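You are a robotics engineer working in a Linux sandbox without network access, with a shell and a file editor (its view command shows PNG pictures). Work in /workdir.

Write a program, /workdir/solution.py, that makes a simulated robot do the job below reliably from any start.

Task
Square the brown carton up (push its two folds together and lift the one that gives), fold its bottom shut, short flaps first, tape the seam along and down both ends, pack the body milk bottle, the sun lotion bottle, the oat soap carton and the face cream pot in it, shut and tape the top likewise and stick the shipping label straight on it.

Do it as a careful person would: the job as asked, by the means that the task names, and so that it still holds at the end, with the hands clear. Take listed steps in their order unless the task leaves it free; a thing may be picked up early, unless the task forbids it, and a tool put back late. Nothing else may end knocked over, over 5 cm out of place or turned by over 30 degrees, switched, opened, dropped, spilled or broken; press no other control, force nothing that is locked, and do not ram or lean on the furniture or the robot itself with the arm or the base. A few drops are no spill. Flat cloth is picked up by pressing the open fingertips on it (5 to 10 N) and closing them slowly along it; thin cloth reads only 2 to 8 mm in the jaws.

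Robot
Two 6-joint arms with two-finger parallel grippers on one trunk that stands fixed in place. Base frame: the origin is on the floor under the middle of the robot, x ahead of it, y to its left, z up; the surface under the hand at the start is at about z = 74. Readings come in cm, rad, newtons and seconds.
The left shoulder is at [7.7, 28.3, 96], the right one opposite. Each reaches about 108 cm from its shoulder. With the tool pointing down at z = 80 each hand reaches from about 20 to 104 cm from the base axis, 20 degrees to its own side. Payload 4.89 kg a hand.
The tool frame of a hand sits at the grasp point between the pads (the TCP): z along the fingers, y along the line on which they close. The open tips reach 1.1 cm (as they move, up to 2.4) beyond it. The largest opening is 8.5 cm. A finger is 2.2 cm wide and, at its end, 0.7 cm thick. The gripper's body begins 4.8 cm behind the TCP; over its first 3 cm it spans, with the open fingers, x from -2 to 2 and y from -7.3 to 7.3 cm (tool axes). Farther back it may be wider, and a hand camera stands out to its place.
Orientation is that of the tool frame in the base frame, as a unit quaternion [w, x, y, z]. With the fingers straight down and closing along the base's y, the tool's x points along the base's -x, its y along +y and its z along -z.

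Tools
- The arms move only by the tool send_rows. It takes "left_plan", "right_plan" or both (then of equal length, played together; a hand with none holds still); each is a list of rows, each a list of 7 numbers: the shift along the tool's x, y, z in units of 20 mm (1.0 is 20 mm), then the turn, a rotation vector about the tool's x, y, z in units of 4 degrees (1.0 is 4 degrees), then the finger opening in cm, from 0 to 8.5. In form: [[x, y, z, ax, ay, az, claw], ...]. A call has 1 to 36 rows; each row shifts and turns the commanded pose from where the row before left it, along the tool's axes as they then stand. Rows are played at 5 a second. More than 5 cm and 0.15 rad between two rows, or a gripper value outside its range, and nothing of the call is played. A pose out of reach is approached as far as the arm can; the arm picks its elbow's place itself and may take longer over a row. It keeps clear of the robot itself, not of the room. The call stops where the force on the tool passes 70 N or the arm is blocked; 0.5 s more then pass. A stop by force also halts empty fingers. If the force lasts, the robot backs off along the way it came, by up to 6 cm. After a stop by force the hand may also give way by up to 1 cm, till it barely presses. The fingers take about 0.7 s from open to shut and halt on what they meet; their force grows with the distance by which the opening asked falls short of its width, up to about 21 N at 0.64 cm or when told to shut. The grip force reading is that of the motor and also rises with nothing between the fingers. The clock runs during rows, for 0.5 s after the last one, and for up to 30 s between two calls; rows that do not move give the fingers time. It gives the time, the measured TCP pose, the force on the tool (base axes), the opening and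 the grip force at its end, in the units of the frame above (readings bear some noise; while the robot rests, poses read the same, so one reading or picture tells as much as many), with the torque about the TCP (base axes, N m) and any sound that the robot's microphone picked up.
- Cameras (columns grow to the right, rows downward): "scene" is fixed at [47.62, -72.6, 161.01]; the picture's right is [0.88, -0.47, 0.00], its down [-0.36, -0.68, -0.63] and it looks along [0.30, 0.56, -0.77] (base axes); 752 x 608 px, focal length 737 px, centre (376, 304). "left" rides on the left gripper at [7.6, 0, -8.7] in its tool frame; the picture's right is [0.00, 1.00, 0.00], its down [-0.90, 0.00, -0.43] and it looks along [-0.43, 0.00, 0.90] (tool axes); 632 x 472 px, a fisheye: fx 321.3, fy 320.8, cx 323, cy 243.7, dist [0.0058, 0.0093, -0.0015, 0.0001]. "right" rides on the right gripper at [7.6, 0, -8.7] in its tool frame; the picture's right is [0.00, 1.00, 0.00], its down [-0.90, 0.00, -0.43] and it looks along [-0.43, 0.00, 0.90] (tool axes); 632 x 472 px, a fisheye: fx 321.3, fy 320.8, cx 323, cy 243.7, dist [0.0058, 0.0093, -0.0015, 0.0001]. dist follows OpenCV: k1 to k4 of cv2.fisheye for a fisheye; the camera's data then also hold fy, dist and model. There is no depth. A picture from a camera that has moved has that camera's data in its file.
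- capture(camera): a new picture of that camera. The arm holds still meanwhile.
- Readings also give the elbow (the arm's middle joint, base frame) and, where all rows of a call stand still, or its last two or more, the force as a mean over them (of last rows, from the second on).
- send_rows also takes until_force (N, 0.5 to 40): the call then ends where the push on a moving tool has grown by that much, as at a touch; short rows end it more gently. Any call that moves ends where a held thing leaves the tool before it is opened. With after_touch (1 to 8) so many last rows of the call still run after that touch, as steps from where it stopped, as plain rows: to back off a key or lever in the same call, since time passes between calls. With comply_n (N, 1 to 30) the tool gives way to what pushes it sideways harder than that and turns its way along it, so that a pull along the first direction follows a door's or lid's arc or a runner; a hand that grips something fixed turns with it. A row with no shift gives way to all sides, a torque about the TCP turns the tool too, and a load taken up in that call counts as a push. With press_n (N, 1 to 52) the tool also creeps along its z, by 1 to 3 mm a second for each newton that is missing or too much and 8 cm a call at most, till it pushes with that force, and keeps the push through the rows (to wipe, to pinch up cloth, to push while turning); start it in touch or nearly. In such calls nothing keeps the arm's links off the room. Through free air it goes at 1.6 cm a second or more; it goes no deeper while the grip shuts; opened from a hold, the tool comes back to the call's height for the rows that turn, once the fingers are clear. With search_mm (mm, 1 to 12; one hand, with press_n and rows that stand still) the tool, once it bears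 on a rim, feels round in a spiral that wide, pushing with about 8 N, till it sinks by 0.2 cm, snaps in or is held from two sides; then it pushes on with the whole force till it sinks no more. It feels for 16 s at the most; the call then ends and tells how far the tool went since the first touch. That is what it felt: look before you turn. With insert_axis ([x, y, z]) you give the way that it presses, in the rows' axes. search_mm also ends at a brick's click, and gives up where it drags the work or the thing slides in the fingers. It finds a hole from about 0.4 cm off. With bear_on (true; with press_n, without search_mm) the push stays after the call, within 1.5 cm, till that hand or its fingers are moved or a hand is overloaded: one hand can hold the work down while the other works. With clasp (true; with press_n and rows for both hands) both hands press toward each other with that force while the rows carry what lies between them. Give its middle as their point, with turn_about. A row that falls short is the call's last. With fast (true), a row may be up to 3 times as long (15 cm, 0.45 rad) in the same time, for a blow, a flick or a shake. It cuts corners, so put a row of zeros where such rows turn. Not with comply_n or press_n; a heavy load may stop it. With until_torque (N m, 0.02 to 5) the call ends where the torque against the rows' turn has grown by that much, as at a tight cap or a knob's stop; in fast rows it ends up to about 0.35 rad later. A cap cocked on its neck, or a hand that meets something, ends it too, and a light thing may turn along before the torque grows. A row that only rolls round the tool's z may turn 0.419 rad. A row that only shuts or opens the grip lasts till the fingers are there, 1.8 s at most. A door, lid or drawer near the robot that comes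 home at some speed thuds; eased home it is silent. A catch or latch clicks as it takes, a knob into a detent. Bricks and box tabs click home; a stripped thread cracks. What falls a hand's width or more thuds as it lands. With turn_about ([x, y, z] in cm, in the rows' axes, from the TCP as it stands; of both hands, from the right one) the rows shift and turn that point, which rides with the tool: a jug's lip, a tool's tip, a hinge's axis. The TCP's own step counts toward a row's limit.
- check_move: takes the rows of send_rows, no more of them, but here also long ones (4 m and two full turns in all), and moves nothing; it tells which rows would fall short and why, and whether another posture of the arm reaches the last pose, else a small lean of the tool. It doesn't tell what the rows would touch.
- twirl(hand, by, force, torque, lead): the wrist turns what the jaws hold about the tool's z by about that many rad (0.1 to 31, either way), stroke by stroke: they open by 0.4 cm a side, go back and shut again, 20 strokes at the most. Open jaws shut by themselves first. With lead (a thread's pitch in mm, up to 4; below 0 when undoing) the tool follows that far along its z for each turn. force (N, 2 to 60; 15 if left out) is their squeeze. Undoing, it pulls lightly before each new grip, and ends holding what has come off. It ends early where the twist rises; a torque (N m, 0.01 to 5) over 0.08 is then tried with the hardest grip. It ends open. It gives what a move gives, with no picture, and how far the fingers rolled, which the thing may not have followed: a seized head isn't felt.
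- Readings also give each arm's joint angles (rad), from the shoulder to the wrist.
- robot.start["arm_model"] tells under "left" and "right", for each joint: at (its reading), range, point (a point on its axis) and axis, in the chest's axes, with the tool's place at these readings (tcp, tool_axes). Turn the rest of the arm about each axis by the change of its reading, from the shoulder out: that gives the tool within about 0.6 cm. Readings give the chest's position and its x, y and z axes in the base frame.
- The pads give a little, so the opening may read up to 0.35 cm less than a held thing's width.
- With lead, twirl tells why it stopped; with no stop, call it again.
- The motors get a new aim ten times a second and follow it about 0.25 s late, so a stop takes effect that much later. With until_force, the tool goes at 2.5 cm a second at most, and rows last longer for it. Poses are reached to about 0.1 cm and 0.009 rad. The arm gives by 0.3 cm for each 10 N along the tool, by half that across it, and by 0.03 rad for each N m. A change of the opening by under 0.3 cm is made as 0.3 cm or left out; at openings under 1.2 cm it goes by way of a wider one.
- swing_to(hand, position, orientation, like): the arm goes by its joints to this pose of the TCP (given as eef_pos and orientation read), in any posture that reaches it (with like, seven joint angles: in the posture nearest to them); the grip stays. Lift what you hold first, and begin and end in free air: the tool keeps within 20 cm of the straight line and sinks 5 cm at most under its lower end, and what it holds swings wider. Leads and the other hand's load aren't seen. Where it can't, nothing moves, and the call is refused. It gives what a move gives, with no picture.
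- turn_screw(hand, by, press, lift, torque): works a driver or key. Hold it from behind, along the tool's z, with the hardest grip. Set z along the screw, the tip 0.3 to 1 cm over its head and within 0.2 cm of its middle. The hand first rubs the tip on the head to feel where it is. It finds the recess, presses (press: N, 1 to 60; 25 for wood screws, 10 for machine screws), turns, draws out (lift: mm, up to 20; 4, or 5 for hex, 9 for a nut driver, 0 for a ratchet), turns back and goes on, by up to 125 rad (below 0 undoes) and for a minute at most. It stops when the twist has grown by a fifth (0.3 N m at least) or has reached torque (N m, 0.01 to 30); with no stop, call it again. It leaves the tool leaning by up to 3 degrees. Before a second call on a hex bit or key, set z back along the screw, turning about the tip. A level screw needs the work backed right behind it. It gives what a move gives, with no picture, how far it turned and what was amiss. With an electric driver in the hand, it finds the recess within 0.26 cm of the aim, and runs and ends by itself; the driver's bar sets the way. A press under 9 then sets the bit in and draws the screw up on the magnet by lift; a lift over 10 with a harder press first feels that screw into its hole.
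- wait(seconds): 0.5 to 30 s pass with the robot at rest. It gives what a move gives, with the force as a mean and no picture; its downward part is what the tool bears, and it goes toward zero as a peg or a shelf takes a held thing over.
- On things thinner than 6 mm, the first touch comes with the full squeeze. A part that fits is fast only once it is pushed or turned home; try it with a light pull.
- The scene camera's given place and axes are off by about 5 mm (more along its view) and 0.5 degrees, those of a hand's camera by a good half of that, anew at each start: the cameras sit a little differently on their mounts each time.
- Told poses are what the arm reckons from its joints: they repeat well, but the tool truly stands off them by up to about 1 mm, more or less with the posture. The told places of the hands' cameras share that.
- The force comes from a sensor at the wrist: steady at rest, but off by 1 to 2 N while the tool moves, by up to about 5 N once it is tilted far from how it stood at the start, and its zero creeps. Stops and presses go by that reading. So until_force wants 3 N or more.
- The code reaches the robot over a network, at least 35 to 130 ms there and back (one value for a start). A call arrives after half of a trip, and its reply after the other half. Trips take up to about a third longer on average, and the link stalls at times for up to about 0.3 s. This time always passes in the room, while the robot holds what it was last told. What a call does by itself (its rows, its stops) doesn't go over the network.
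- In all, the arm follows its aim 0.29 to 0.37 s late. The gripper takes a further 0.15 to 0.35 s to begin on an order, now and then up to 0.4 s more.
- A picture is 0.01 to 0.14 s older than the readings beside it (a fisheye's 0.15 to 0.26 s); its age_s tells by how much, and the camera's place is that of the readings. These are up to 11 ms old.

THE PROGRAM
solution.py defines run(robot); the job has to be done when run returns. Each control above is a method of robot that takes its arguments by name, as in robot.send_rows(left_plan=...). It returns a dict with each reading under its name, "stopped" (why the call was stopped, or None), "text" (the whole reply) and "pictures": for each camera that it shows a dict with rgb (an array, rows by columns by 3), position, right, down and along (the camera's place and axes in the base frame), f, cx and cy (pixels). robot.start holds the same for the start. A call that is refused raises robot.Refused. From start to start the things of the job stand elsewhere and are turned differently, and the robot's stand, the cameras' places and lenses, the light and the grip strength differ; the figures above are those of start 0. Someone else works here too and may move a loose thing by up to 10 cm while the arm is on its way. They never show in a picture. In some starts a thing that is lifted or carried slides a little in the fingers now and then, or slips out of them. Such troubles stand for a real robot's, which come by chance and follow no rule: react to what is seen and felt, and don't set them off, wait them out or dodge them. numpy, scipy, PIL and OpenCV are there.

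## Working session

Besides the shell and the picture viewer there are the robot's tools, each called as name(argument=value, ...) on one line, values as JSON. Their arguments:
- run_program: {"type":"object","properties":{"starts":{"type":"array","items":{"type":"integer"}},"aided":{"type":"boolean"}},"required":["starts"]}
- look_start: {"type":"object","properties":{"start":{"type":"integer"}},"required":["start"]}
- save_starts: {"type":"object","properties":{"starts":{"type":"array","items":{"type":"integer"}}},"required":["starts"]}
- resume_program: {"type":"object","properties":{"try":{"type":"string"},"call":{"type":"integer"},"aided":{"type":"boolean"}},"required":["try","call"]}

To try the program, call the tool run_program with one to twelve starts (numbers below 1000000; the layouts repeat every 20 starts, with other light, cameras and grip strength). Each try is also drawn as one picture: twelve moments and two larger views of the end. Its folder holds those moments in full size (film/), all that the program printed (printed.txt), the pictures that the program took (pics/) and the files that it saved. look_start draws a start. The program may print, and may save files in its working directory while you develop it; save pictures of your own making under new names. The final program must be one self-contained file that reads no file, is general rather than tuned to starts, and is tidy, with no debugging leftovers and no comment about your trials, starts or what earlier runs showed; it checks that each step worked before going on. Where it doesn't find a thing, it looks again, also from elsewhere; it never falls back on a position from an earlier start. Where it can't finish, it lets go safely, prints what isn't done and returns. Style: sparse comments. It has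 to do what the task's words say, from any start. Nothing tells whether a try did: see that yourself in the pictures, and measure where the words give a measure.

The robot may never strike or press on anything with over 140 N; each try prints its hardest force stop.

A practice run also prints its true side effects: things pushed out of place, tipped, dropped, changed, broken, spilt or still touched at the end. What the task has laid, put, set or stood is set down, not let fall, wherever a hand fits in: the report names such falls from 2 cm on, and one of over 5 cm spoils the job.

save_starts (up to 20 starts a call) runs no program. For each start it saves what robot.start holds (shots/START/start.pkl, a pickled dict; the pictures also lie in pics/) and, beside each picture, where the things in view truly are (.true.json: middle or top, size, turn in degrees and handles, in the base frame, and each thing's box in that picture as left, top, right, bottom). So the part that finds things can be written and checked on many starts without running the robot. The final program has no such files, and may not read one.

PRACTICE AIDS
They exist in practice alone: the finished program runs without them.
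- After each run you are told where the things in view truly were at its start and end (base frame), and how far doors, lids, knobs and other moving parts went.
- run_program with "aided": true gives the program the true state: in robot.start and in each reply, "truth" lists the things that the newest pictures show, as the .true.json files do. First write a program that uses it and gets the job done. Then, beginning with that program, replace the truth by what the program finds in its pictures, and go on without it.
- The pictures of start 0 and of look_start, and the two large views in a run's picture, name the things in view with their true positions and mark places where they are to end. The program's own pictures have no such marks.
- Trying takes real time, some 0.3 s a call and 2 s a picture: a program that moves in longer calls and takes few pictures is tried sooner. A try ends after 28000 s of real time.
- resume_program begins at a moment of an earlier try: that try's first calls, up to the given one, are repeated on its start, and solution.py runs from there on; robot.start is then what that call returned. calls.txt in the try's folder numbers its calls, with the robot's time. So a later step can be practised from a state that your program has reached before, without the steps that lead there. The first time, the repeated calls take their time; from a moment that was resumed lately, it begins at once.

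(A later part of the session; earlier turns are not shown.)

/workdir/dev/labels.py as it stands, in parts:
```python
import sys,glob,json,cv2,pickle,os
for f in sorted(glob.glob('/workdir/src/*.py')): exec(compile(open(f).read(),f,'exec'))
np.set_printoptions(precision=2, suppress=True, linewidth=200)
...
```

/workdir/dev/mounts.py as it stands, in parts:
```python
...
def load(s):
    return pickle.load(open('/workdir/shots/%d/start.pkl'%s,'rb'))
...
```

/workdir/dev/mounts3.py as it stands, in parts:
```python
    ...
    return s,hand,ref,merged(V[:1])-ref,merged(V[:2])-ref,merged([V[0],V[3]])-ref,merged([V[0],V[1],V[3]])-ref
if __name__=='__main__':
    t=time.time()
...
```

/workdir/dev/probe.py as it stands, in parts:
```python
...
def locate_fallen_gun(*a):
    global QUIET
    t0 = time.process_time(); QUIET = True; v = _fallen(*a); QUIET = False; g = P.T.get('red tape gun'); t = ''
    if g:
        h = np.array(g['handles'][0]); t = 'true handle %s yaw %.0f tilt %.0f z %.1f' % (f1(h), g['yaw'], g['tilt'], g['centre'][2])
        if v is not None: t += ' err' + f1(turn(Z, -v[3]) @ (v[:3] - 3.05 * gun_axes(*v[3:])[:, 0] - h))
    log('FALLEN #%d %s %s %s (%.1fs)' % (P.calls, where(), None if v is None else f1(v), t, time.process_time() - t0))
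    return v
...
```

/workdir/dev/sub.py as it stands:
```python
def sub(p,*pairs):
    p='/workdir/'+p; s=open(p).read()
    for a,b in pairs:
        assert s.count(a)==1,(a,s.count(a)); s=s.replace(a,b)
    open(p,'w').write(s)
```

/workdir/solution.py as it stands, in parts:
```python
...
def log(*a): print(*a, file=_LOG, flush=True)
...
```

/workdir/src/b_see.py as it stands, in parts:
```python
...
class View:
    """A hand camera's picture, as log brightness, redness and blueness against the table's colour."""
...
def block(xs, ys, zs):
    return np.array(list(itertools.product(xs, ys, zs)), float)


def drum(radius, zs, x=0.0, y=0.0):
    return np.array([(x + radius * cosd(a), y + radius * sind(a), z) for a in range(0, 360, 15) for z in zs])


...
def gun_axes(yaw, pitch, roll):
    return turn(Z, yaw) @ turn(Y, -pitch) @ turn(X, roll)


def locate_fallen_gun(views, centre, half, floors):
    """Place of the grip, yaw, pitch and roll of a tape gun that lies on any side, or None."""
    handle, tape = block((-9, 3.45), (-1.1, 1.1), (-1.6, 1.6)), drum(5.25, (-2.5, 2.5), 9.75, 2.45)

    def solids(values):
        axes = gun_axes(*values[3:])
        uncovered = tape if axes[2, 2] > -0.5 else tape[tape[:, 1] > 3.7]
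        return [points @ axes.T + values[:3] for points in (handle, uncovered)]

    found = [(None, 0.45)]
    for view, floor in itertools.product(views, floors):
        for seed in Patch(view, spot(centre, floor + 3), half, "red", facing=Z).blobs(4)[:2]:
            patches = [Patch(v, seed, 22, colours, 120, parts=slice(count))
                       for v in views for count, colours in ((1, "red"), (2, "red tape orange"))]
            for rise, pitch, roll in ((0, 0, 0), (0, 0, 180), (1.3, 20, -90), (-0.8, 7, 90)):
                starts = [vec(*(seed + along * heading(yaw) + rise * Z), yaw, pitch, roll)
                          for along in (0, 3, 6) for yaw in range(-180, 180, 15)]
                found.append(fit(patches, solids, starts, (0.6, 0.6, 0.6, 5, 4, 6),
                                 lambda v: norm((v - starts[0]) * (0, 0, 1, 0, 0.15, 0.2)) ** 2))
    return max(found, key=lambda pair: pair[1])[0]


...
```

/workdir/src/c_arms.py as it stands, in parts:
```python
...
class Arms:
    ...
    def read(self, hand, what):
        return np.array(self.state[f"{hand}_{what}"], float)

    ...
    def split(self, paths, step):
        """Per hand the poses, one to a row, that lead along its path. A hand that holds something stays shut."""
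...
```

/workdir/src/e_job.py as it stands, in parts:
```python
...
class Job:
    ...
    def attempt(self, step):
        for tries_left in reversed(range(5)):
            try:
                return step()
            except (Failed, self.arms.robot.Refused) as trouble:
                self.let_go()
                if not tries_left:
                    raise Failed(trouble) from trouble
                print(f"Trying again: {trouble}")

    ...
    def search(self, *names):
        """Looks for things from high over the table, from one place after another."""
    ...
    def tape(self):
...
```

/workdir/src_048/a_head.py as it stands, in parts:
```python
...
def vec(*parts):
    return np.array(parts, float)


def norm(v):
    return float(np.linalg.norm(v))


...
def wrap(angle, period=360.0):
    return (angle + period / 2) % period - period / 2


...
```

View /workdir/view/m.png

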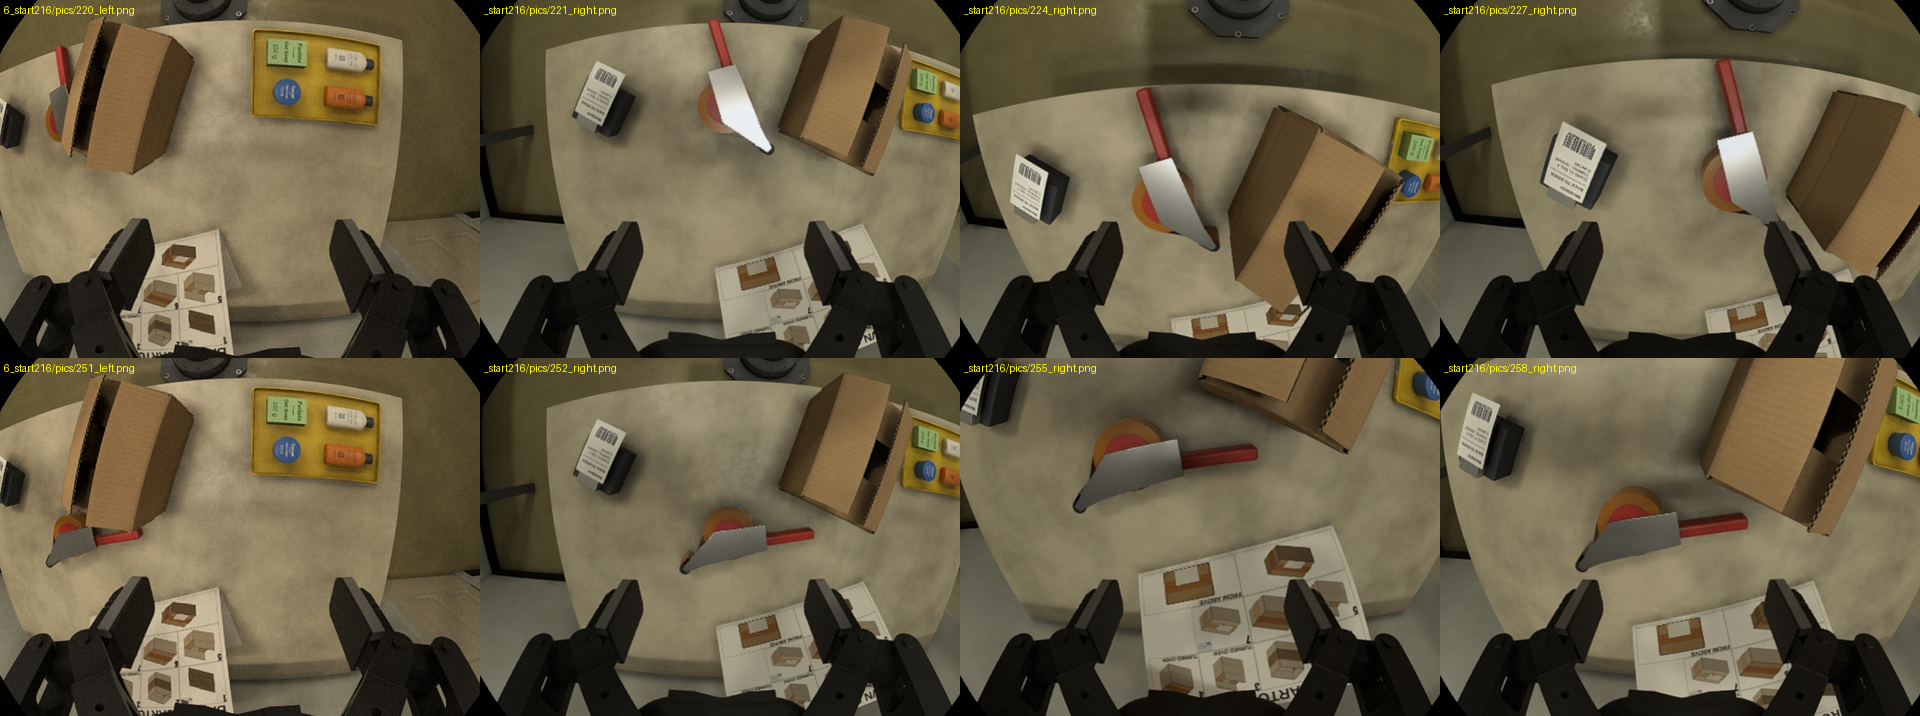

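```bash
cd /workdir; cat runs/056_start216/pics/220_left.json | cut -c1-600; cat > dev/falls.py <<'E'
import sys,glob,json,cv2,pickle,os,re,time
for f in sorted(glob.glob('/workdir/src/*.py')): exec(compile(open(f).read(),f,'exec'))
np.set_printoptions(precision=1, suppress=True, linewidth=200)
def pic(f):
    j=json.load(open(f[:-4]+'.json')); j['rgb']=cv2.imread(f)[...,::-1].copy(); return j
def collect():
    out=[]
    for f in sorted(glob.glob('/workdir/runs/04[4-7]*/log.txt')+glob.glob('/workdir/runs/05*/log.txt')):
        d=f[:-8]; L=open(f).read().split('\n'); s=int(d.split('start')[1])
        P=[(json.load(open(p[:-4]+'.json'))['time_s'],p) for p in sorted(glob.glob(d+'/pics/*t.png'))]
        lines=sorted({int(re.search(r':(\d+) ',l).group(1)) for l in L if l.startswith('FALLEN')}); waits=[]; first=None
        for l in L:
            m=re.match(r'  #\d+ (\d+)s \S+ wait',l)
            if m: waits.append(int(m.group(1)))
            if not l.startswith('FALLEN'): continue
            m=re.search(r':(\d+) (?:\(([^)]*)\)|None)(?: true handle \(([^)]*)\) yaw (\S+) tilt (\S+))?',l)
            at=lambda t:[p for tt,p in P if t-.7<tt<t+1.2]
            if lines.index(int(m.group(1)))==0: first=(at(waits[-1]),m.group(2))
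            elif m.group(3) and first and first[1]:
                close=at(waits[-2])[:1]+at(waits[-1])[-1:]
                if len(first[0])==2 and len(close)==2:
                    out.append(dict(run=d,s=s,over=first[0],close=close,first=vec(*first[1].split()),handle=vec(*m.group(3).split()),yaw=float(m.group(4)),tilt=float(m.group(5))))
    keep=[]
    for o in out:
        if not any(k['s']==o['s'] and norm(k['handle']-o['handle'])<1 and abs(k['tilt']-o['tilt'])<20 and k['run']==o['run'] for k in keep): keep.append(o)
    return keep
def views(o,fs):
    r=[]
    for f in fs:
        h=f[:-4].split('_')[-1]; g=glob.glob('/workdir/runs/*_start%d/pics/000_%s.png'%(o['s'],h))[0]
        r.append(View(pic(f),(0,0,0),View(pic(g)).white))
    return r
def judge(v,o):
    if v is None: return 'none',0
    e=abs(wrap(v[3]-o['yaw'])); r=abs(wrap(v[5])); err=norm((v[:3]-3.05*gun_axes(*v[3:])[:,0]-o['handle'])[:2])
    return ('ok' if e<25 and abs(r-o['tilt'])<45 else 'reversed' if e>90 else 'side'),err
def one(o):
    A,B=views(o,o['over']),views(o,o['close']); floor=17.7*(o['handle'][2]>90)+10.3*(84<o['handle'][2]<=90)
    return [judge(locate_fallen_gun(V,o['first'],14,[floor]),o) for V in (A,B,A+B)]
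if __name__=='__main__':
    from multiprocessing import Pool
    D=collect(); print(len(D))
    with Pool(2) as p: R=p.map(one,D)
    C=collections.defaultdict(list)
    for o,r in zip(D,R):
        kind='flat' if o['tilt']<30 else 'flip' if o['tilt']>150 else 'edge'
        for k,(res,e) in enumerate(r): C[k,kind,res].append(e)
        if any(x[0]!='ok' for x in r[1:]): print(o['run'][14:],o['close'][0][-14:],o['handle'],o['yaw'],o['tilt'],[x[0] for x in r])
    for k in sorted(C): print(k,len(C[k]),'%.1f %.1f'%(np.mean(C[k]),np.max(C[k])),end=' | ')
E
time OMP_NUM_THREADS=1 python3 dev/falls.py
```

```text
{"position": [61.58, 21.94, 127.56], "right": [0.0015, 1.0, -0.0003], "down": [0.9539, -0.0014, 0.3001], "along": [0.3001, -0.0007, -0.9539], "f": 321.3, "cx": 323.0, "cy": 243.7, "fy": 320.8, "dist": [0.0058, 0.0093, -0.0015, 0.0001], "model": "fisheye", "age_s": 0.2}Traceback (most recent call last):
  File "/workdir/dev/falls.py", line 42, in <module>
    D=collect(); print(len(D))
  File "/workdir/dev/falls.py", line 10, in collect
    P=[(json.load(open(p[:-4]+'.json'))['time_s'],p) for p in sorted(glob.glob(d+'/pics/*t.png'))]
        ~~~~~~~~~~~~~~~~~~~~~~~~~~~~~~~^^^^^^^^^^
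KeyError: 'time_s'

real	0m0.790s
user	0m0.628s
sys	0m0.096s
```

```bash
cd /workdir; python3 - <<'E'
import sys; sys.path.insert(0,'/workdir/dev')
from sub import sub
sub('dev/falls.py',('''        P=[(json.load(open(p[:-4]+'.json'))['time_s'],p) for p in sorted(glob.glob(d+'/pics/*t.png'))]
''','''        T={int(l.split()[0]):float(l.split()[1]) for l in open(d+'/calls.txt') if l[0].isdigit()}
        P=[(T.get(int(os.path.basename(p).split('_')[0]),0),p) for p in sorted(glob.glob(d+'/pics/*t.png'))]
'''))
E
time OMP_NUM_THREADS=1 python3 dev/falls.py
```

```text
2
(0, 'edge', 'ok') 1 0.2 0.2 | (0, 'flat', 'ok') 1 0.2 0.2 | (1, 'edge', 'ok') 1 0.4 0.4 | (1, 'flat', 'ok') 1 0.5 0.5 | (2, 'edge', 'ok') 1 0.1 0.1 | (2, 'flat', 'ok') 1 0.3 0.3 | 
real	0m11.601s
user	0m21.564s
sys	0m0.208s
```

```bash
cd /workdir; sed -n '100,104p;120,126p' runs/056_start216/calls.txt; grep -c . runs/056_start216/calls.txt; ls runs/056_start216/pics/*t.png | head -12 | xargs -n1 basename | tr '\n' ' '; grep -n "capture" runs/056_start216/calls.txt | sed -n '33,50p' | tr '\n' ' '; echo; ls runs/047_start17/pics/*t.png | head -52 | xargs -n1 basename | tr '\n' ' '; grep "capture" runs/047_start17/calls.txt | head -50 | tr '\n' ' '
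```

```text
100 251.2 s wait
101 251.3 s capture
102 251.4 s capture
103 255.9 s send_rows
104 257.0 s wait
120 297.3 s send_rows
121 298.4 s send_rows
122 299.5 s wait
123 299.6 s capture
124 299.7 s capture
125 304.6 s send_rows
126 305.7 s wait
418
157_left.png 158_right.png 161_left.png 162_right.png 165_right.png 169_right.png 172_left.png 173_right.png 189_left.png 190_right.png 193_right.png 197_right.png 156:156 366.8 s capture 159:159 369.9 s capture 162:162 381.2 s capture 163:163 381.3 s capture 180:180 420.0 s capture 181:181 420.1 s capture 184:184 428.8 s capture 187:187 431.9 s capture 190:190 442.1 s capture 191:191 442.2 s capture 208:208 489.3 s capture 209:209 489.4 s capture 212:212 497.1 s capture 215:215 499.8 s capture 218:218 509.6 s capture 219:219 509.7 s capture 234:234 557.2 s capture 235:235 557.3 s capture 
000_left.png 000_right.png 004_left.png 005_right.png 008_left.png 009_right.png 019_left.png 020_right.png 030_left.png 031_right.png 040_left.png 041_right.png 061_left.png 062_right.png 065_left.png 066_right.png 080_left.png 081_right.png 093_left.png 094_right.png 117_left.png 118_right.png 139_left.png 140_right.png 143_right.png 149_right.png 158_left.png 161_left.png 195_left.png 196_right.png 199_left.png 200_right.png 203_left.png 204_right.png 215_left.png 216_right.png 227_left.png 228_right.png 237_left.png 238_right.png 241_left.png 245_left.png 263_left.png 264_right.png 267_left.png 270_left.png 274_left.png 277_left.png 280_left.png 283_left.png 295_left.png 296_right.png 3 5.1 s capture 4 5.2 s capture 7 9.3 s capture 8 9.5 s capture 15 27.6 s capture 16 27.7 s capture 23 47.7 s capture 24 47.8 s capture 31 61.7 s capture 32 61.9 s capture 46 103.6 s capture 47 103.8 s capture 50 106.8 s capture 51 106.9 s capture 62 129.2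 s capture 63 129.3 s capture 72 154.5 s capture 73 154.6 s capture 91 220.2 s capture 92 220.3 s capture 109 270.3 s capture 110 270.4 s capture 113 276.2 s capture 118 287.5 s capture 126 306.8 s capture 129 309.0 s capture 159 380.6 s capture 160 380.7 s capture 163 386.8 s capture 164 386.9 s capture 167 392.1 s capture 168 392.2 s capture 178 413.9 s capture 179 414.0 s capture 189 435.9 s capture 190 436.0 s capture 198 456.7 s capture 199 456.8 s capture 202 461.9 s capture 205 468.7 s capture 215 489.4 s capture 223 500.0 s capture 224 500.1 s capture 227 504.4 s capture 230 510.1 s capture 233 516.9 s capture 236 522.7 s capture 239 526.9 s capture 242 529.8 s capture 253 543.5 s capture 
```

```bash
cd /workdir; python3 - <<'E'
import sys; sys.path.insert(0,'/workdir/dev')
from sub import sub
sub('dev/falls.py',('''        T={int(l.split()[0]):float(l.split()[1]) for l in open(d+'/calls.txt') if l[0].isdigit()}
        P=[(T.get(int(os.path.basename(p).split('_')[0]),0),p) for p in sorted(glob.glob(d+'/pics/*t.png'))]
''','''        T=[float(l.split()[1]) for l in open(d+'/calls.txt') if 'capture' in l]
        P=list(zip(T[::-1],sorted((p for p in glob.glob(d+'/pics/*.png') if '/000_' not in p),key=lambda p:-int(os.path.basename(p).split('_')[0]))))[::-1]
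        P=[p for p in P if 'scene' not in p[1]]
'''))
E
time OMP_NUM_THREADS=1 python3 dev/falls.py
```

```text
41
052_start216 /160_right.png [ 98.7 -22.3  77.2] 112.0 90.0 ['ok', 'side', 'ok']
056_start216 /224_right.png [ 47.9 -22.6  76.1] 16.0 176.0 ['ok', 'ok', 'reversed']
056_start216 /255_right.png [76.6 -7.9 76.1] -83.0 176.0 ['ok', 'ok', 'reversed']
(0, 'edge', 'ok') 9 0.5 0.9 | (0, 'flat', 'ok') 25 0.5 1.0 | (0, 'flip', 'ok') 6 0.8 1.6 | (0, 'flip', 'reversed') 1 4.0 4.0 | (1, 'edge', 'ok') 8 0.4 0.8 | (1, 'edge', 'side') 1 1.0 1.0 | (1, 'flat', 'ok') 25 0.4 0.7 | (1, 'flip', 'ok') 7 0.5 1.3 | (2, 'edge', 'ok') 9 0.4 0.6 | (2, 'flat', 'ok') 25 0.5 0.9 | (2, 'flip', 'ok') 5 0.4 0.7 | (2, 'flip', 'reversed') 2 1.1 1.7 | 
real	4m38.691s
user	8m10.361s
sys	0m1.528s
```

```bash
cd /workdir; python3 - <<'E'
import sys; sys.path.insert(0,'/workdir/dev')
from sub import sub
sub('src/b_see.py',('''    handle, tape = block((-9, 3.45), (-1.1, 1.1), (-1.6, 1.6)), drum(5.25, (-2.5, 2.5), 9.75, 2.45)

    def solids(values):
        axes = gun_axes(*values[3:])
        uncovered = tape if axes[2, 2] > -0.5 else tape[tape[:, 1] > 3.7]
        return [points @ axes.T + values[:3] for points in (handle, uncovered)]
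''','''    handle, tape = block((-9, 3.45), (-1.1, 1.1), (-1.6, 1.6)), drum(5.25, (-2.5, 2.5), 9.75, 2.45)
    hub, under = (drum(3.7, [z], 9.75, 2.45) for z in (2.5, -2.5))
    showing = {1: (handle, hub, tape), 0: (handle, handle, tape),
               -1: (handle, under[under[:, 1] > 3.7], tape[tape[:, 1] > 3.7])}

    def solids(values):
        axes = gun_axes(*values[3:])
        return [points @ axes.T + values[:3] for points in showing[round(axes[2, 2])]]
'''),('''((1, "red"), (2, "red tape orange"))''','''((2, "red"), (3, "red tape orange"))'''))
sub('dev/falls.py',('''for V in (A,B,A+B)]''','''for V in (A,A[int(o['first'][1]<0):][:1]+B,A+B)]'''),('''D=collect(); print''','''D=collect(); D=[o for o in D if o['tilt']>30]+[o for o in D if o['tilt']<=30][::3]; print'''),("for x in r[1:]","for x in r"))
E
time OMP_NUM_THREADS=1 python3 dev/falls.py
```

```text
25
047_start19 /190_right.png [ 37.9 -38.4  76. ] 60.0 175.0 ['none', 'ok', 'ok']
056_start216 /224_right.png [ 47.9 -22.6  76.1] 16.0 176.0 ['ok', 'reversed', 'reversed']
056_start216 /255_right.png [76.6 -7.9 76.1] -83.0 176.0 ['reversed', 'ok', 'reversed']
(0, 'edge', 'ok') 9 0.5 0.9 | (0, 'flat', 'ok') 9 0.5 0.8 | (0, 'flip', 'none') 1 0.0 0.0 | (0, 'flip', 'ok') 5 0.5 0.8 | (0, 'flip', 'reversed') 1 0.6 0.6 | (1, 'edge', 'ok') 9 0.4 0.7 | (1, 'flat', 'ok') 9 0.5 0.7 | (1, 'flip', 'ok') 6 0.5 0.6 | (1, 'flip', 'reversed') 1 0.8 0.8 | (2, 'edge', 'ok') 9 0.4 0.6 | (2, 'flat', 'ok') 9 0.5 0.7 | (2, 'flip', 'ok') 5 0.4 0.6 | (2, 'flip', 'reversed') 2 1.1 1.1 | 
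real	3m48.219s
user	7m17.636s
sys	0m1.594s
```

```bash
cd /workdir && ls && ls src dev && wc -l src/*.py && cat dev/build.sh
```

```text
dev
pics
runs
shots
solution.py
src
src_041
src_048
start0
view
dev:
after_slip.txt
base.py
build.sh
cam.py
cfg.sh
common.py
dbg.py
dry.py
dry2.py
dry3.py
ends.py
ev.py
ev_all.py
ev_pot.py
ev_show.py
ev_tone.py
fake.py
falls.py
filt.py
final_049.py
geo.py
insp.py
k1.py
k2.py
k3.py
k4.py
kin.py
labels.py
last.sh
lay.py
layouts.pkl
legs.py
lg.sh
mont.py
mounts.py
mounts2.py
mounts3.py
mounts4.py
mounts5.py
moved.py
p1.py
probe.py
sub.py
t1.py
t10.py
t11.py
t12.py
t13.py
t14.py
t15.py
t16.py
t17.py
t18.py
t19.py
t2.py
t20.py
t21.py
t22.py
t23.py
t24.py
t25.py
t3.py
t4.py
t5.py
t6.py
t7.py
t8.py
t9.py
tp.py
v1.py
v2.py
v3.py
v4.py
v5.py
v6.py
vg.py
vw.py

src:
a_head.py
b_see.py
c_arms.py
d_plan.py
e_job.py
   84 src/a_head.py
  251 src/b_see.py
  183 src/c_arms.py
   65 src/d_plan.py
  763 src/e_job.py
 1346 total
#!/bin/bash
# usage: build.sh final | dev [stop_after [try step]]
cd /workdir
if [ "$1" = final ]; then cat src/*.py | grep -v '# DEV' > solution.py; exit; fi
n=$(cat src/[a-d]*.py | wc -l)
cat src/*.py dev/probe.py | sed "s/JOB_OFFSET/$n/" > solution.py
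[ -n "$2" ] && [ "$2" != - ] && sed -i "s/^STOP_AFTER = None/STOP_AFTER = $2/" solution.py
if [ -n "$3" ]; then d=$(ls -d runs/$3* | head -1); echo "RESUME = '$(cat $d/state_$(printf %02d $4).txt)'" >> solution.py; echo $d; grep "^STEP $4 " $d/log.txt; fi
python3 -c "import ast;ast.parse(open('solution.py').read())"
```

```bash
cd /workdir && cat src/a_head.py src/b_see.py
```

```text
"""Sets up a flat carton, tapes its bottom, packs it, tapes its top and labels it.

Lengths are in cm and angles in degrees. A pose on the table is (x, y, yaw).
"""
import collections
import contextlib
import functools
import itertools
import math
import re

import cv2
import numpy as np
from scipy import ndimage, optimize, sparse
from scipy.sparse import csgraph
from scipy.spatial.transform import Rotation

X, Y, Z = np.eye(3)
HANDS = ("left", "right")
TABLE = 74.0
WIDE = 8.5


class Failed(Exception):
    """A step that cannot be finished."""


def expect(condition, complaint):
    if not condition:
        raise Failed(complaint)


def vec(*parts):
    return np.array(parts, float)


def norm(v):
    return float(np.linalg.norm(v))


def unit(v):
    return np.asarray(v, float) / norm(v)


def sind(angle):
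    return math.sin(math.radians(angle))


def cosd(angle):
    return math.cos(math.radians(angle))


def wrap(angle, period=360.0):
    return (angle + period / 2) % period - period / 2


def heading(yaw):
    return vec(cosd(yaw), sind(yaw), 0)


def bearing(v):
    return math.degrees(math.atan2(v[1], v[0]))


def spot(pose, height=0.0):
    return vec(pose[0], pose[1], TABLE + height)


def turn(axis, angle):
    x, y, z = unit(axis)
    K = np.array([[0, -z, y], [z, 0, -x], [-y, x, 0]])
    return np.eye(3) + sind(angle) * K + (1 - cosd(angle)) * K @ K


def placed(points, pose):
    """Points of a thing, measured from its spot on the table, in the base frame."""
    return np.asarray(points, float) @ turn(Z, pose[2]).T + spot(pose)


def frame(z, x):
    """Tool axes with the fingers along z and the camera's side toward x."""
    z = unit(z)
    y = unit(np.cross(z, x))
    return np.column_stack([np.cross(y, z), y, z])


# ---- Seeing: silhouettes of known shapes are fitted to the colours in the hand cameras' pictures.

COLOURS = {
    "table": [(0.0, 0.0), (0.02, -0.17)],
    "white": [(-0.04, 0.11), (-0.025, 0.07)],
    "card": [(0.16, -0.19), (0.25, -0.35)],
    "tape": [(0.39, -0.75)],
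    "yellow": [(0.11, -0.65), (0.14, -0.95)],
    "green": [(-0.23, -0.2)],
    "blue": [(-0.4, 0.59), (-0.2, 0.4)],
    "orange": [(0.47, -0.52), (0.42, -0.25)],
    "red": [(0.9, 0.0), (0.55, 0.12)],
}


def likeness(tone, names):
    """From 1 where the colour is one of the named to -1 where it is another; 0 where it is too dark to tell."""
    def distance(named):
        return np.min([np.hypot(tone[..., 1] - a, 0.6 * (tone[..., 2] - b)) for name, shades in COLOURS.items()
                       for a, b in shades if (name in names.split()) == named], axis=0)

    light, red, blue = np.moveaxis(tone, -1, 0)
    dark = np.clip((-0.75 + 0.35 * (blue > 0.05) - light) * 5, 0, 1) * (abs(red + 0.06) < 0.18) + (light < -2.0)
    return (np.tanh((distance(False) - distance(True)) * 20) * (1 - np.minimum(dark, 1))).astype(np.float32)


class View:
    """A hand camera's picture, as log brightness, redness and blueness against the table's colour."""

    def __init__(self, picture, shift=(0, 0, 0), white=None):
        self.lens = picture
        self.axes = np.column_stack([picture[k] for k in ("right", "down", "along")])
        self.eye = self.axes @ shift + picture["position"]
        r, g, b = np.log(cv2.GaussianBlur(picture["rgb"].astype(np.float32), (0, 0), 0.7) + 2).transpose(2, 0, 1)
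        tone = np.dstack([g, r - g, b - g])
        if white is None:
            pale = tone[(g > np.percentile(g, 60)) & (abs(r - g - 0.07) < 0.2) & (abs(b - g + 0.22) < 0.25)]
            white = np.median(pale, axis=0)
            for _ in range(6):
                white = np.median(pale[np.abs(pale - white)[:, 1:].max(axis=1) < 0.05], axis=0)
        self.white = white
        self.tone = tone - white

    def pixels(self, points):
        x, y, z = np.moveaxis((points - self.eye) @ self.axes, -1, 0)
        r = np.hypot(x, y) + 1e-9
        angle = np.arctan2(r, z)
        scale = angle * np.polyval([*self.lens["dist"][::-1], 1.0], angle ** 2) / r
        return np.stack([self.lens["cx"] + self.lens["f"] * x * scale,
                         self.lens["cy"] + self.lens["fy"] * y * scale], -1).astype(np.float32)

    def at(self, points):
        """Colours at a grid of points in space; black outside the picture."""
        return cv2.remap(self.tone, self.pixels(points), None, cv2.INTER_LINEAR, borderValue=(-4, 0, 0))


class Patch:
    """A square window round a point, facing the camera unless told otherwise, scored by colour."""

    def __init__(self, view, centre, half, colours, cells=180, facing=None, parts=slice(None)):
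        self.eye, self.centre, self.half, self.fine, self.parts = view.eye, centre, half, cells / (2 * half), parts
        self.axes = frame(centre - view.eye if facing is None else -facing, view.axes[:, 0])
        steps = np.arange(cells) / self.fine - half
        self.grid = centre + np.dstack(np.meshgrid(steps, steps)) @ self.axes[:, :2].T
        self.score = likeness(view.at(self.grid), colours)
        if facing is None:
            self.score[ndimage.binary_fill_holes(self.score > 0.3)] = 1  # covers print and glints

    def silhouette(self, solids):
        mask = np.zeros(self.score.shape, np.uint8)
        middle = (self.centre - self.eye) @ self.axes
        for points in solids[self.parts]:
            rays = (points - self.eye) @ self.axes
            flat = rays[:, :2] * middle[2] / np.maximum(rays[:, 2:], 1.0) - middle[:2] + self.half
            cv2.fillConvexPoly(mask, cv2.convexHull((flat * self.fine * 16).round().astype(np.int32)), 1, shift=4)
        return mask

    def blobs(self, size):
        """Middles of the matching blobs of about that width, the best first."""
        found = np.maximum(self.score, 0)
        near, round_it = (cv2.GaussianBlur(found, (0, 0), size * self.fine * k) for k in (0.3, 0.8))
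        standing_out = near - 0.8 * round_it
        peaks = (standing_out == ndimage.maximum_filter(standing_out, int(size * self.fine))) & (standing_out > 0.1)
        return self.grid[peaks][np.argsort(-standing_out[peaks])]


def best_of(value, start, steps):
    """The nearest maximum of a function."""
    x = np.array(start, float)
    for scale in (1.0, 0.4):
        x = optimize.minimize(lambda p: -value(p), x, method="Nelder-Mead", options=dict(
            initial_simplex=np.vstack([x, x + np.diag(steps) * scale]), xatol=0.02, fatol=1e9, maxfev=70 * len(x))).x
    return x


def fit(patches, solids, starts, steps, doubt=lambda values: 0.0):
    """Values for which the solids' silhouettes cover the colours best, and the share of them that agrees."""
    def value(values):
        shape = solids(values)
        return sum(cv2.sumElems(p.score * p.silhouette(shape))[0] / p.fine ** 2 for p in patches) - doubt(values)

    values = best_of(value, max(starts, key=value), steps)
    right = wrong = unseen = 0
    for patch in patches:
        inside = patch.silhouette(solids(values)) > 0
        ring = (ndimage.distance_transform_edt(~inside) < 0.2 * math.sqrt(inside.sum())) & ~inside
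        right += (patch.score[inside] > 0.3).sum()
        wrong += (patch.score[inside] < -0.3).sum() + (patch.score[ring] > 0.3).sum()
        unseen += (abs(patch.score[inside]) <= 0.3).sum()
    return values, right / max(right + wrong + 0.3 * unseen, 1)


def mount_error(view, earlier, position, axes):
    """How far a hand camera sits from its supposed place, by the outline of the open fingertips."""
    outline = [((1.1, 4.9, 0.88), (1.1, 4.3, 0.88), Z), ((1.0, 4.25, 0.88), (-1.0, 4.25, 0.88), -Y),
               ((-1.1, 4.25, 0.76), (-1.1, 4.25, -1.74), -Y)]
    sides = [np.vstack([(np.linspace(a, b, 12) + out * gap) * (1, s, 1) for a, b, out in outline for s in (1, -1)])
             @ axes.T + position for gap in (0.08, -0.08)]
    light = np.maximum(view.tone, earlier.tone)[..., 0]  # only the fingers are dark in both

    def contrast(shifts):
        outer, inner = (cv2.remap(light, view.pixels(side - shifts[:, None] @ view.axes.T), None, cv2.INTER_LINEAR)
                        for side in sides)
        return np.tanh(outer - inner).sum(axis=1)

    tried = block(*(np.linspace(-reach, reach, 25) for reach in (0.9, 0.9, 2.0)))
    return best_of(lambda shift: contrast(shift[None])[0], tried[contrast(tried).argmax()], (0.06, 0.06, 0.12))


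def block(xs, ys, zs):
    return np.array(list(itertools.product(xs, ys, zs)), float)


def drum(radius, zs, x=0.0, y=0.0):
    return np.array([(x + radius * cosd(a), y + radius * sind(a), z) for a in range(0, 360, 15) for z in zs])


def sheet(xs, ys, z):
    """A grid of points on a level rectangle."""
    return block(np.linspace(*xs, 12), np.linspace(*ys, 12), [z]).reshape(12, 12, 3)


# The dark marks tell a thing's two ends apart. A bottle's pose is that of its body, the gun's that of its hub.
Thing = collections.namedtuple("Thing", "looks solids width marks", defaults=[None])
BOTTLE = np.vstack([block((-4.3, 4.3), (-2.3, 2.3), (1.3, 2.1)), block((-4.5, 4.5), (-1.4, 1.4), (0.4, 3.0))])
CAP = sheet((5.0, 6.2), (-0.6, 0.6), 2.2)
SLOTS = np.vstack([sheet((-4.0, -3.0), (6 * side, 12 * side), 0.8) for side in (1, -1)])
THINGS = {
    "flat carton": Thing(["card"], [block((-18.5, 18.5), (-12.65, 12.65), (0, 0.8))], 25.3, SLOTS),
    "tray": Thing(["yellow green blue orange white"], [block((-14.5, 14.5), (-9.5, 9.5), (0, 1.8))], 19),
    "tape gun": Thing(["red"], [drum(3.7, [5.4]), block((-18.75, -6.3), (-3.55, -1.35), (1.3, 4.5))], 7.4),
    "label": Thing(["white"], [block((-5.7, 5.7), (-3.8, 3.8), [7.5])], 7.6, sheet((-4.6, -2.6), (-2, 2), 7.5)),
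    "body milk bottle": Thing(["white table", "white"], [BOTTLE], 4.6, CAP),
    "sun lotion bottle": Thing(["orange tape red"], [BOTTLE], 4.6, CAP),
    "oat soap carton": Thing(["green"], [block((-4, 4), (-2.75, 2.75), (0.4, 3.4))], 5.5),
    "face cream pot": Thing(["blue"], [drum(2.7, (3.2, 4.4))], 5.4),
}


def locate(views, name, centre, half, depth=math.inf):
    """Pose of a thing that lies round the centre, or None. Depth narrows the search along x."""
    thing = THINGS[name]
    height, reach = thing.solids[0][:, 2].max(), np.hypot(*np.vstack(thing.solids)[:, :2].T).max()
    best, best_share = None, 0.55
    for view, colours in itertools.product(views, thing.looks):
        seeds = Patch(view, spot(centre, height), half, colours, facing=Z).blobs(thing.width)
        for seed in seeds[abs(seeds[:, 0] - centre[0]) < depth][:4]:
            pose, share = fit([Patch(v, seed, 1.3 * reach + 2, colours) for v in views],
                              lambda pose: [placed(points, pose) for points in thing.solids],
                              [(seed[0], seed[1], yaw) for yaw in range(-180, 180, 10)],
                              (thing.width / 8, thing.width / 8, 6))
            if share > best_share:
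                best, best_share = pose, share
    if best is not None and thing.marks is not None:
        best = min((best, best + 180 * Z),
                   key=lambda pose: max(view.at(placed(thing.marks, pose))[..., 0].mean() for view in views))
    globals()["SHARE"] = best_share  # DEV
    return None if best is None else vec(best[0], best[1], wrap(best[2]))


def gun_axes(yaw, pitch, roll):
    return turn(Z, yaw) @ turn(Y, -pitch) @ turn(X, roll)


def locate_fallen_gun(views, centre, half, floors):
    """Place of the grip, yaw, pitch and roll of a tape gun that lies on any side, or None."""
    handle, tape = block((-9, 3.45), (-1.1, 1.1), (-1.6, 1.6)), drum(5.25, (-2.5, 2.5), 9.75, 2.45)
    hub, under = (drum(3.7, [z], 9.75, 2.45) for z in (2.5, -2.5))
    showing = {1: (handle, hub, tape), 0: (handle, handle, tape),
               -1: (handle, under[under[:, 1] > 3.7], tape[tape[:, 1] > 3.7])}

    def solids(values):
        axes = gun_axes(*values[3:])
        return [points @ axes.T + values[:3] for points in showing[round(axes[2, 2])]]

    found = [(None, 0.45)]
    for view, floor in itertools.product(views, floors):
        for seed in Patch(view, spot(centre, floor + 3), half, "red", facing=Z).blobs(4)[:2]:
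            patches = [Patch(v, seed, 22, colours, 120, parts=slice(count))
                       for v in views for count, colours in ((2, "red"), (3, "red tape orange"))]
            for rise, pitch, roll in ((0, 0, 0), (0, 0, 180), (1.3, 20, -90), (-0.8, 7, 90)):
                starts = [vec(*(seed + along * heading(yaw) + rise * Z), yaw, pitch, roll)
                          for along in (0, 3, 6) for yaw in range(-180, 180, 15)]
                found.append(fit(patches, solids, starts, (0.6, 0.6, 0.6, 5, 4, 6),
                                 lambda v: norm((v - starts[0]) * (0, 0, 1, 0, 0.15, 0.2)) ** 2))
    return max(found, key=lambda pair: pair[1])[0]


def table_edge(views):
    """How far ahead the table begins."""
    xs = np.arange(30.0, 70.0, 0.25)
    steps = 0.0
    for view in views:
        tone = view.at(block(xs, np.arange(-20.0, 21.0), [TABLE]).reshape(len(xs), -1, 3))
        floor = (abs(tone[..., 1] - 0.02) < 0.07) & (tone[..., 2] < -0.09) & (tone[..., 0] > -2.0)
        table = (abs(tone[..., 1]) < 0.07) & (tone[..., 2] > -0.09) & (tone[..., 0] > -0.7)
        steps = steps + np.cumsum((floor * 1.0 - table).mean(axis=1))
    return float(xs[np.argmax(steps)])


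# The carton's own axes are x along its seam and z up. Its flaps' angles count from upright, inward.
HALF_LENGTH, HALF_WIDTH, WALL, FLAP, CARD = 11.35, 7.85, 10.1, 7.6, 0.35
GUN_ROLL = (-10.55, 5.9)


def tube(shear):
    """The squared carton as it lies on its side."""
    height = 2 * CARD + math.sqrt(max(15 ** 2 - shear ** 2, 0))
    foot = block((-HALF_LENGTH, HALF_LENGTH), (-FLAP - WALL / 2, FLAP + WALL / 2), [0])
    return [np.vstack([foot - X * shear / 2, foot + vec(shear / 2, 0, height)])]


def on_end():
    return [block((-WALL / 2 - 0.2, WALL / 2 + FLAP), (-HALF_WIDTH, HALF_WIDTH), (0, 2 * HALF_LENGTH))]


def standing(rim, *angles):
    solids = [block((-HALF_LENGTH, HALF_LENGTH), (-HALF_WIDTH, HALF_WIDTH), (0, rim))]
    flaps = [(out, HALF_LENGTH, 7.1, rim - 0.3) for out in (X, -X)] + [(out, HALF_WIDTH, 11, rim) for out in (Y, -Y)]
    for (out, half, width, height), angle in zip(flaps, angles):
        hinge, along = out * (half - CARD / 2) + Z * height, (X + Y - abs(out)) * width
        tip = hinge + FLAP * (Z * cosd(angle) - out * sind(angle))
        solids.append(np.array([hinge + along, hinge - along, tip + along, tip - along]))
    return solids


def share_of(views, points, colours):
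    """How much of a grid of points has these colours, in the view that shows most of it."""
    return max(float((likeness(view.at(points), colours) > 0.3).mean()) for view in views)
```

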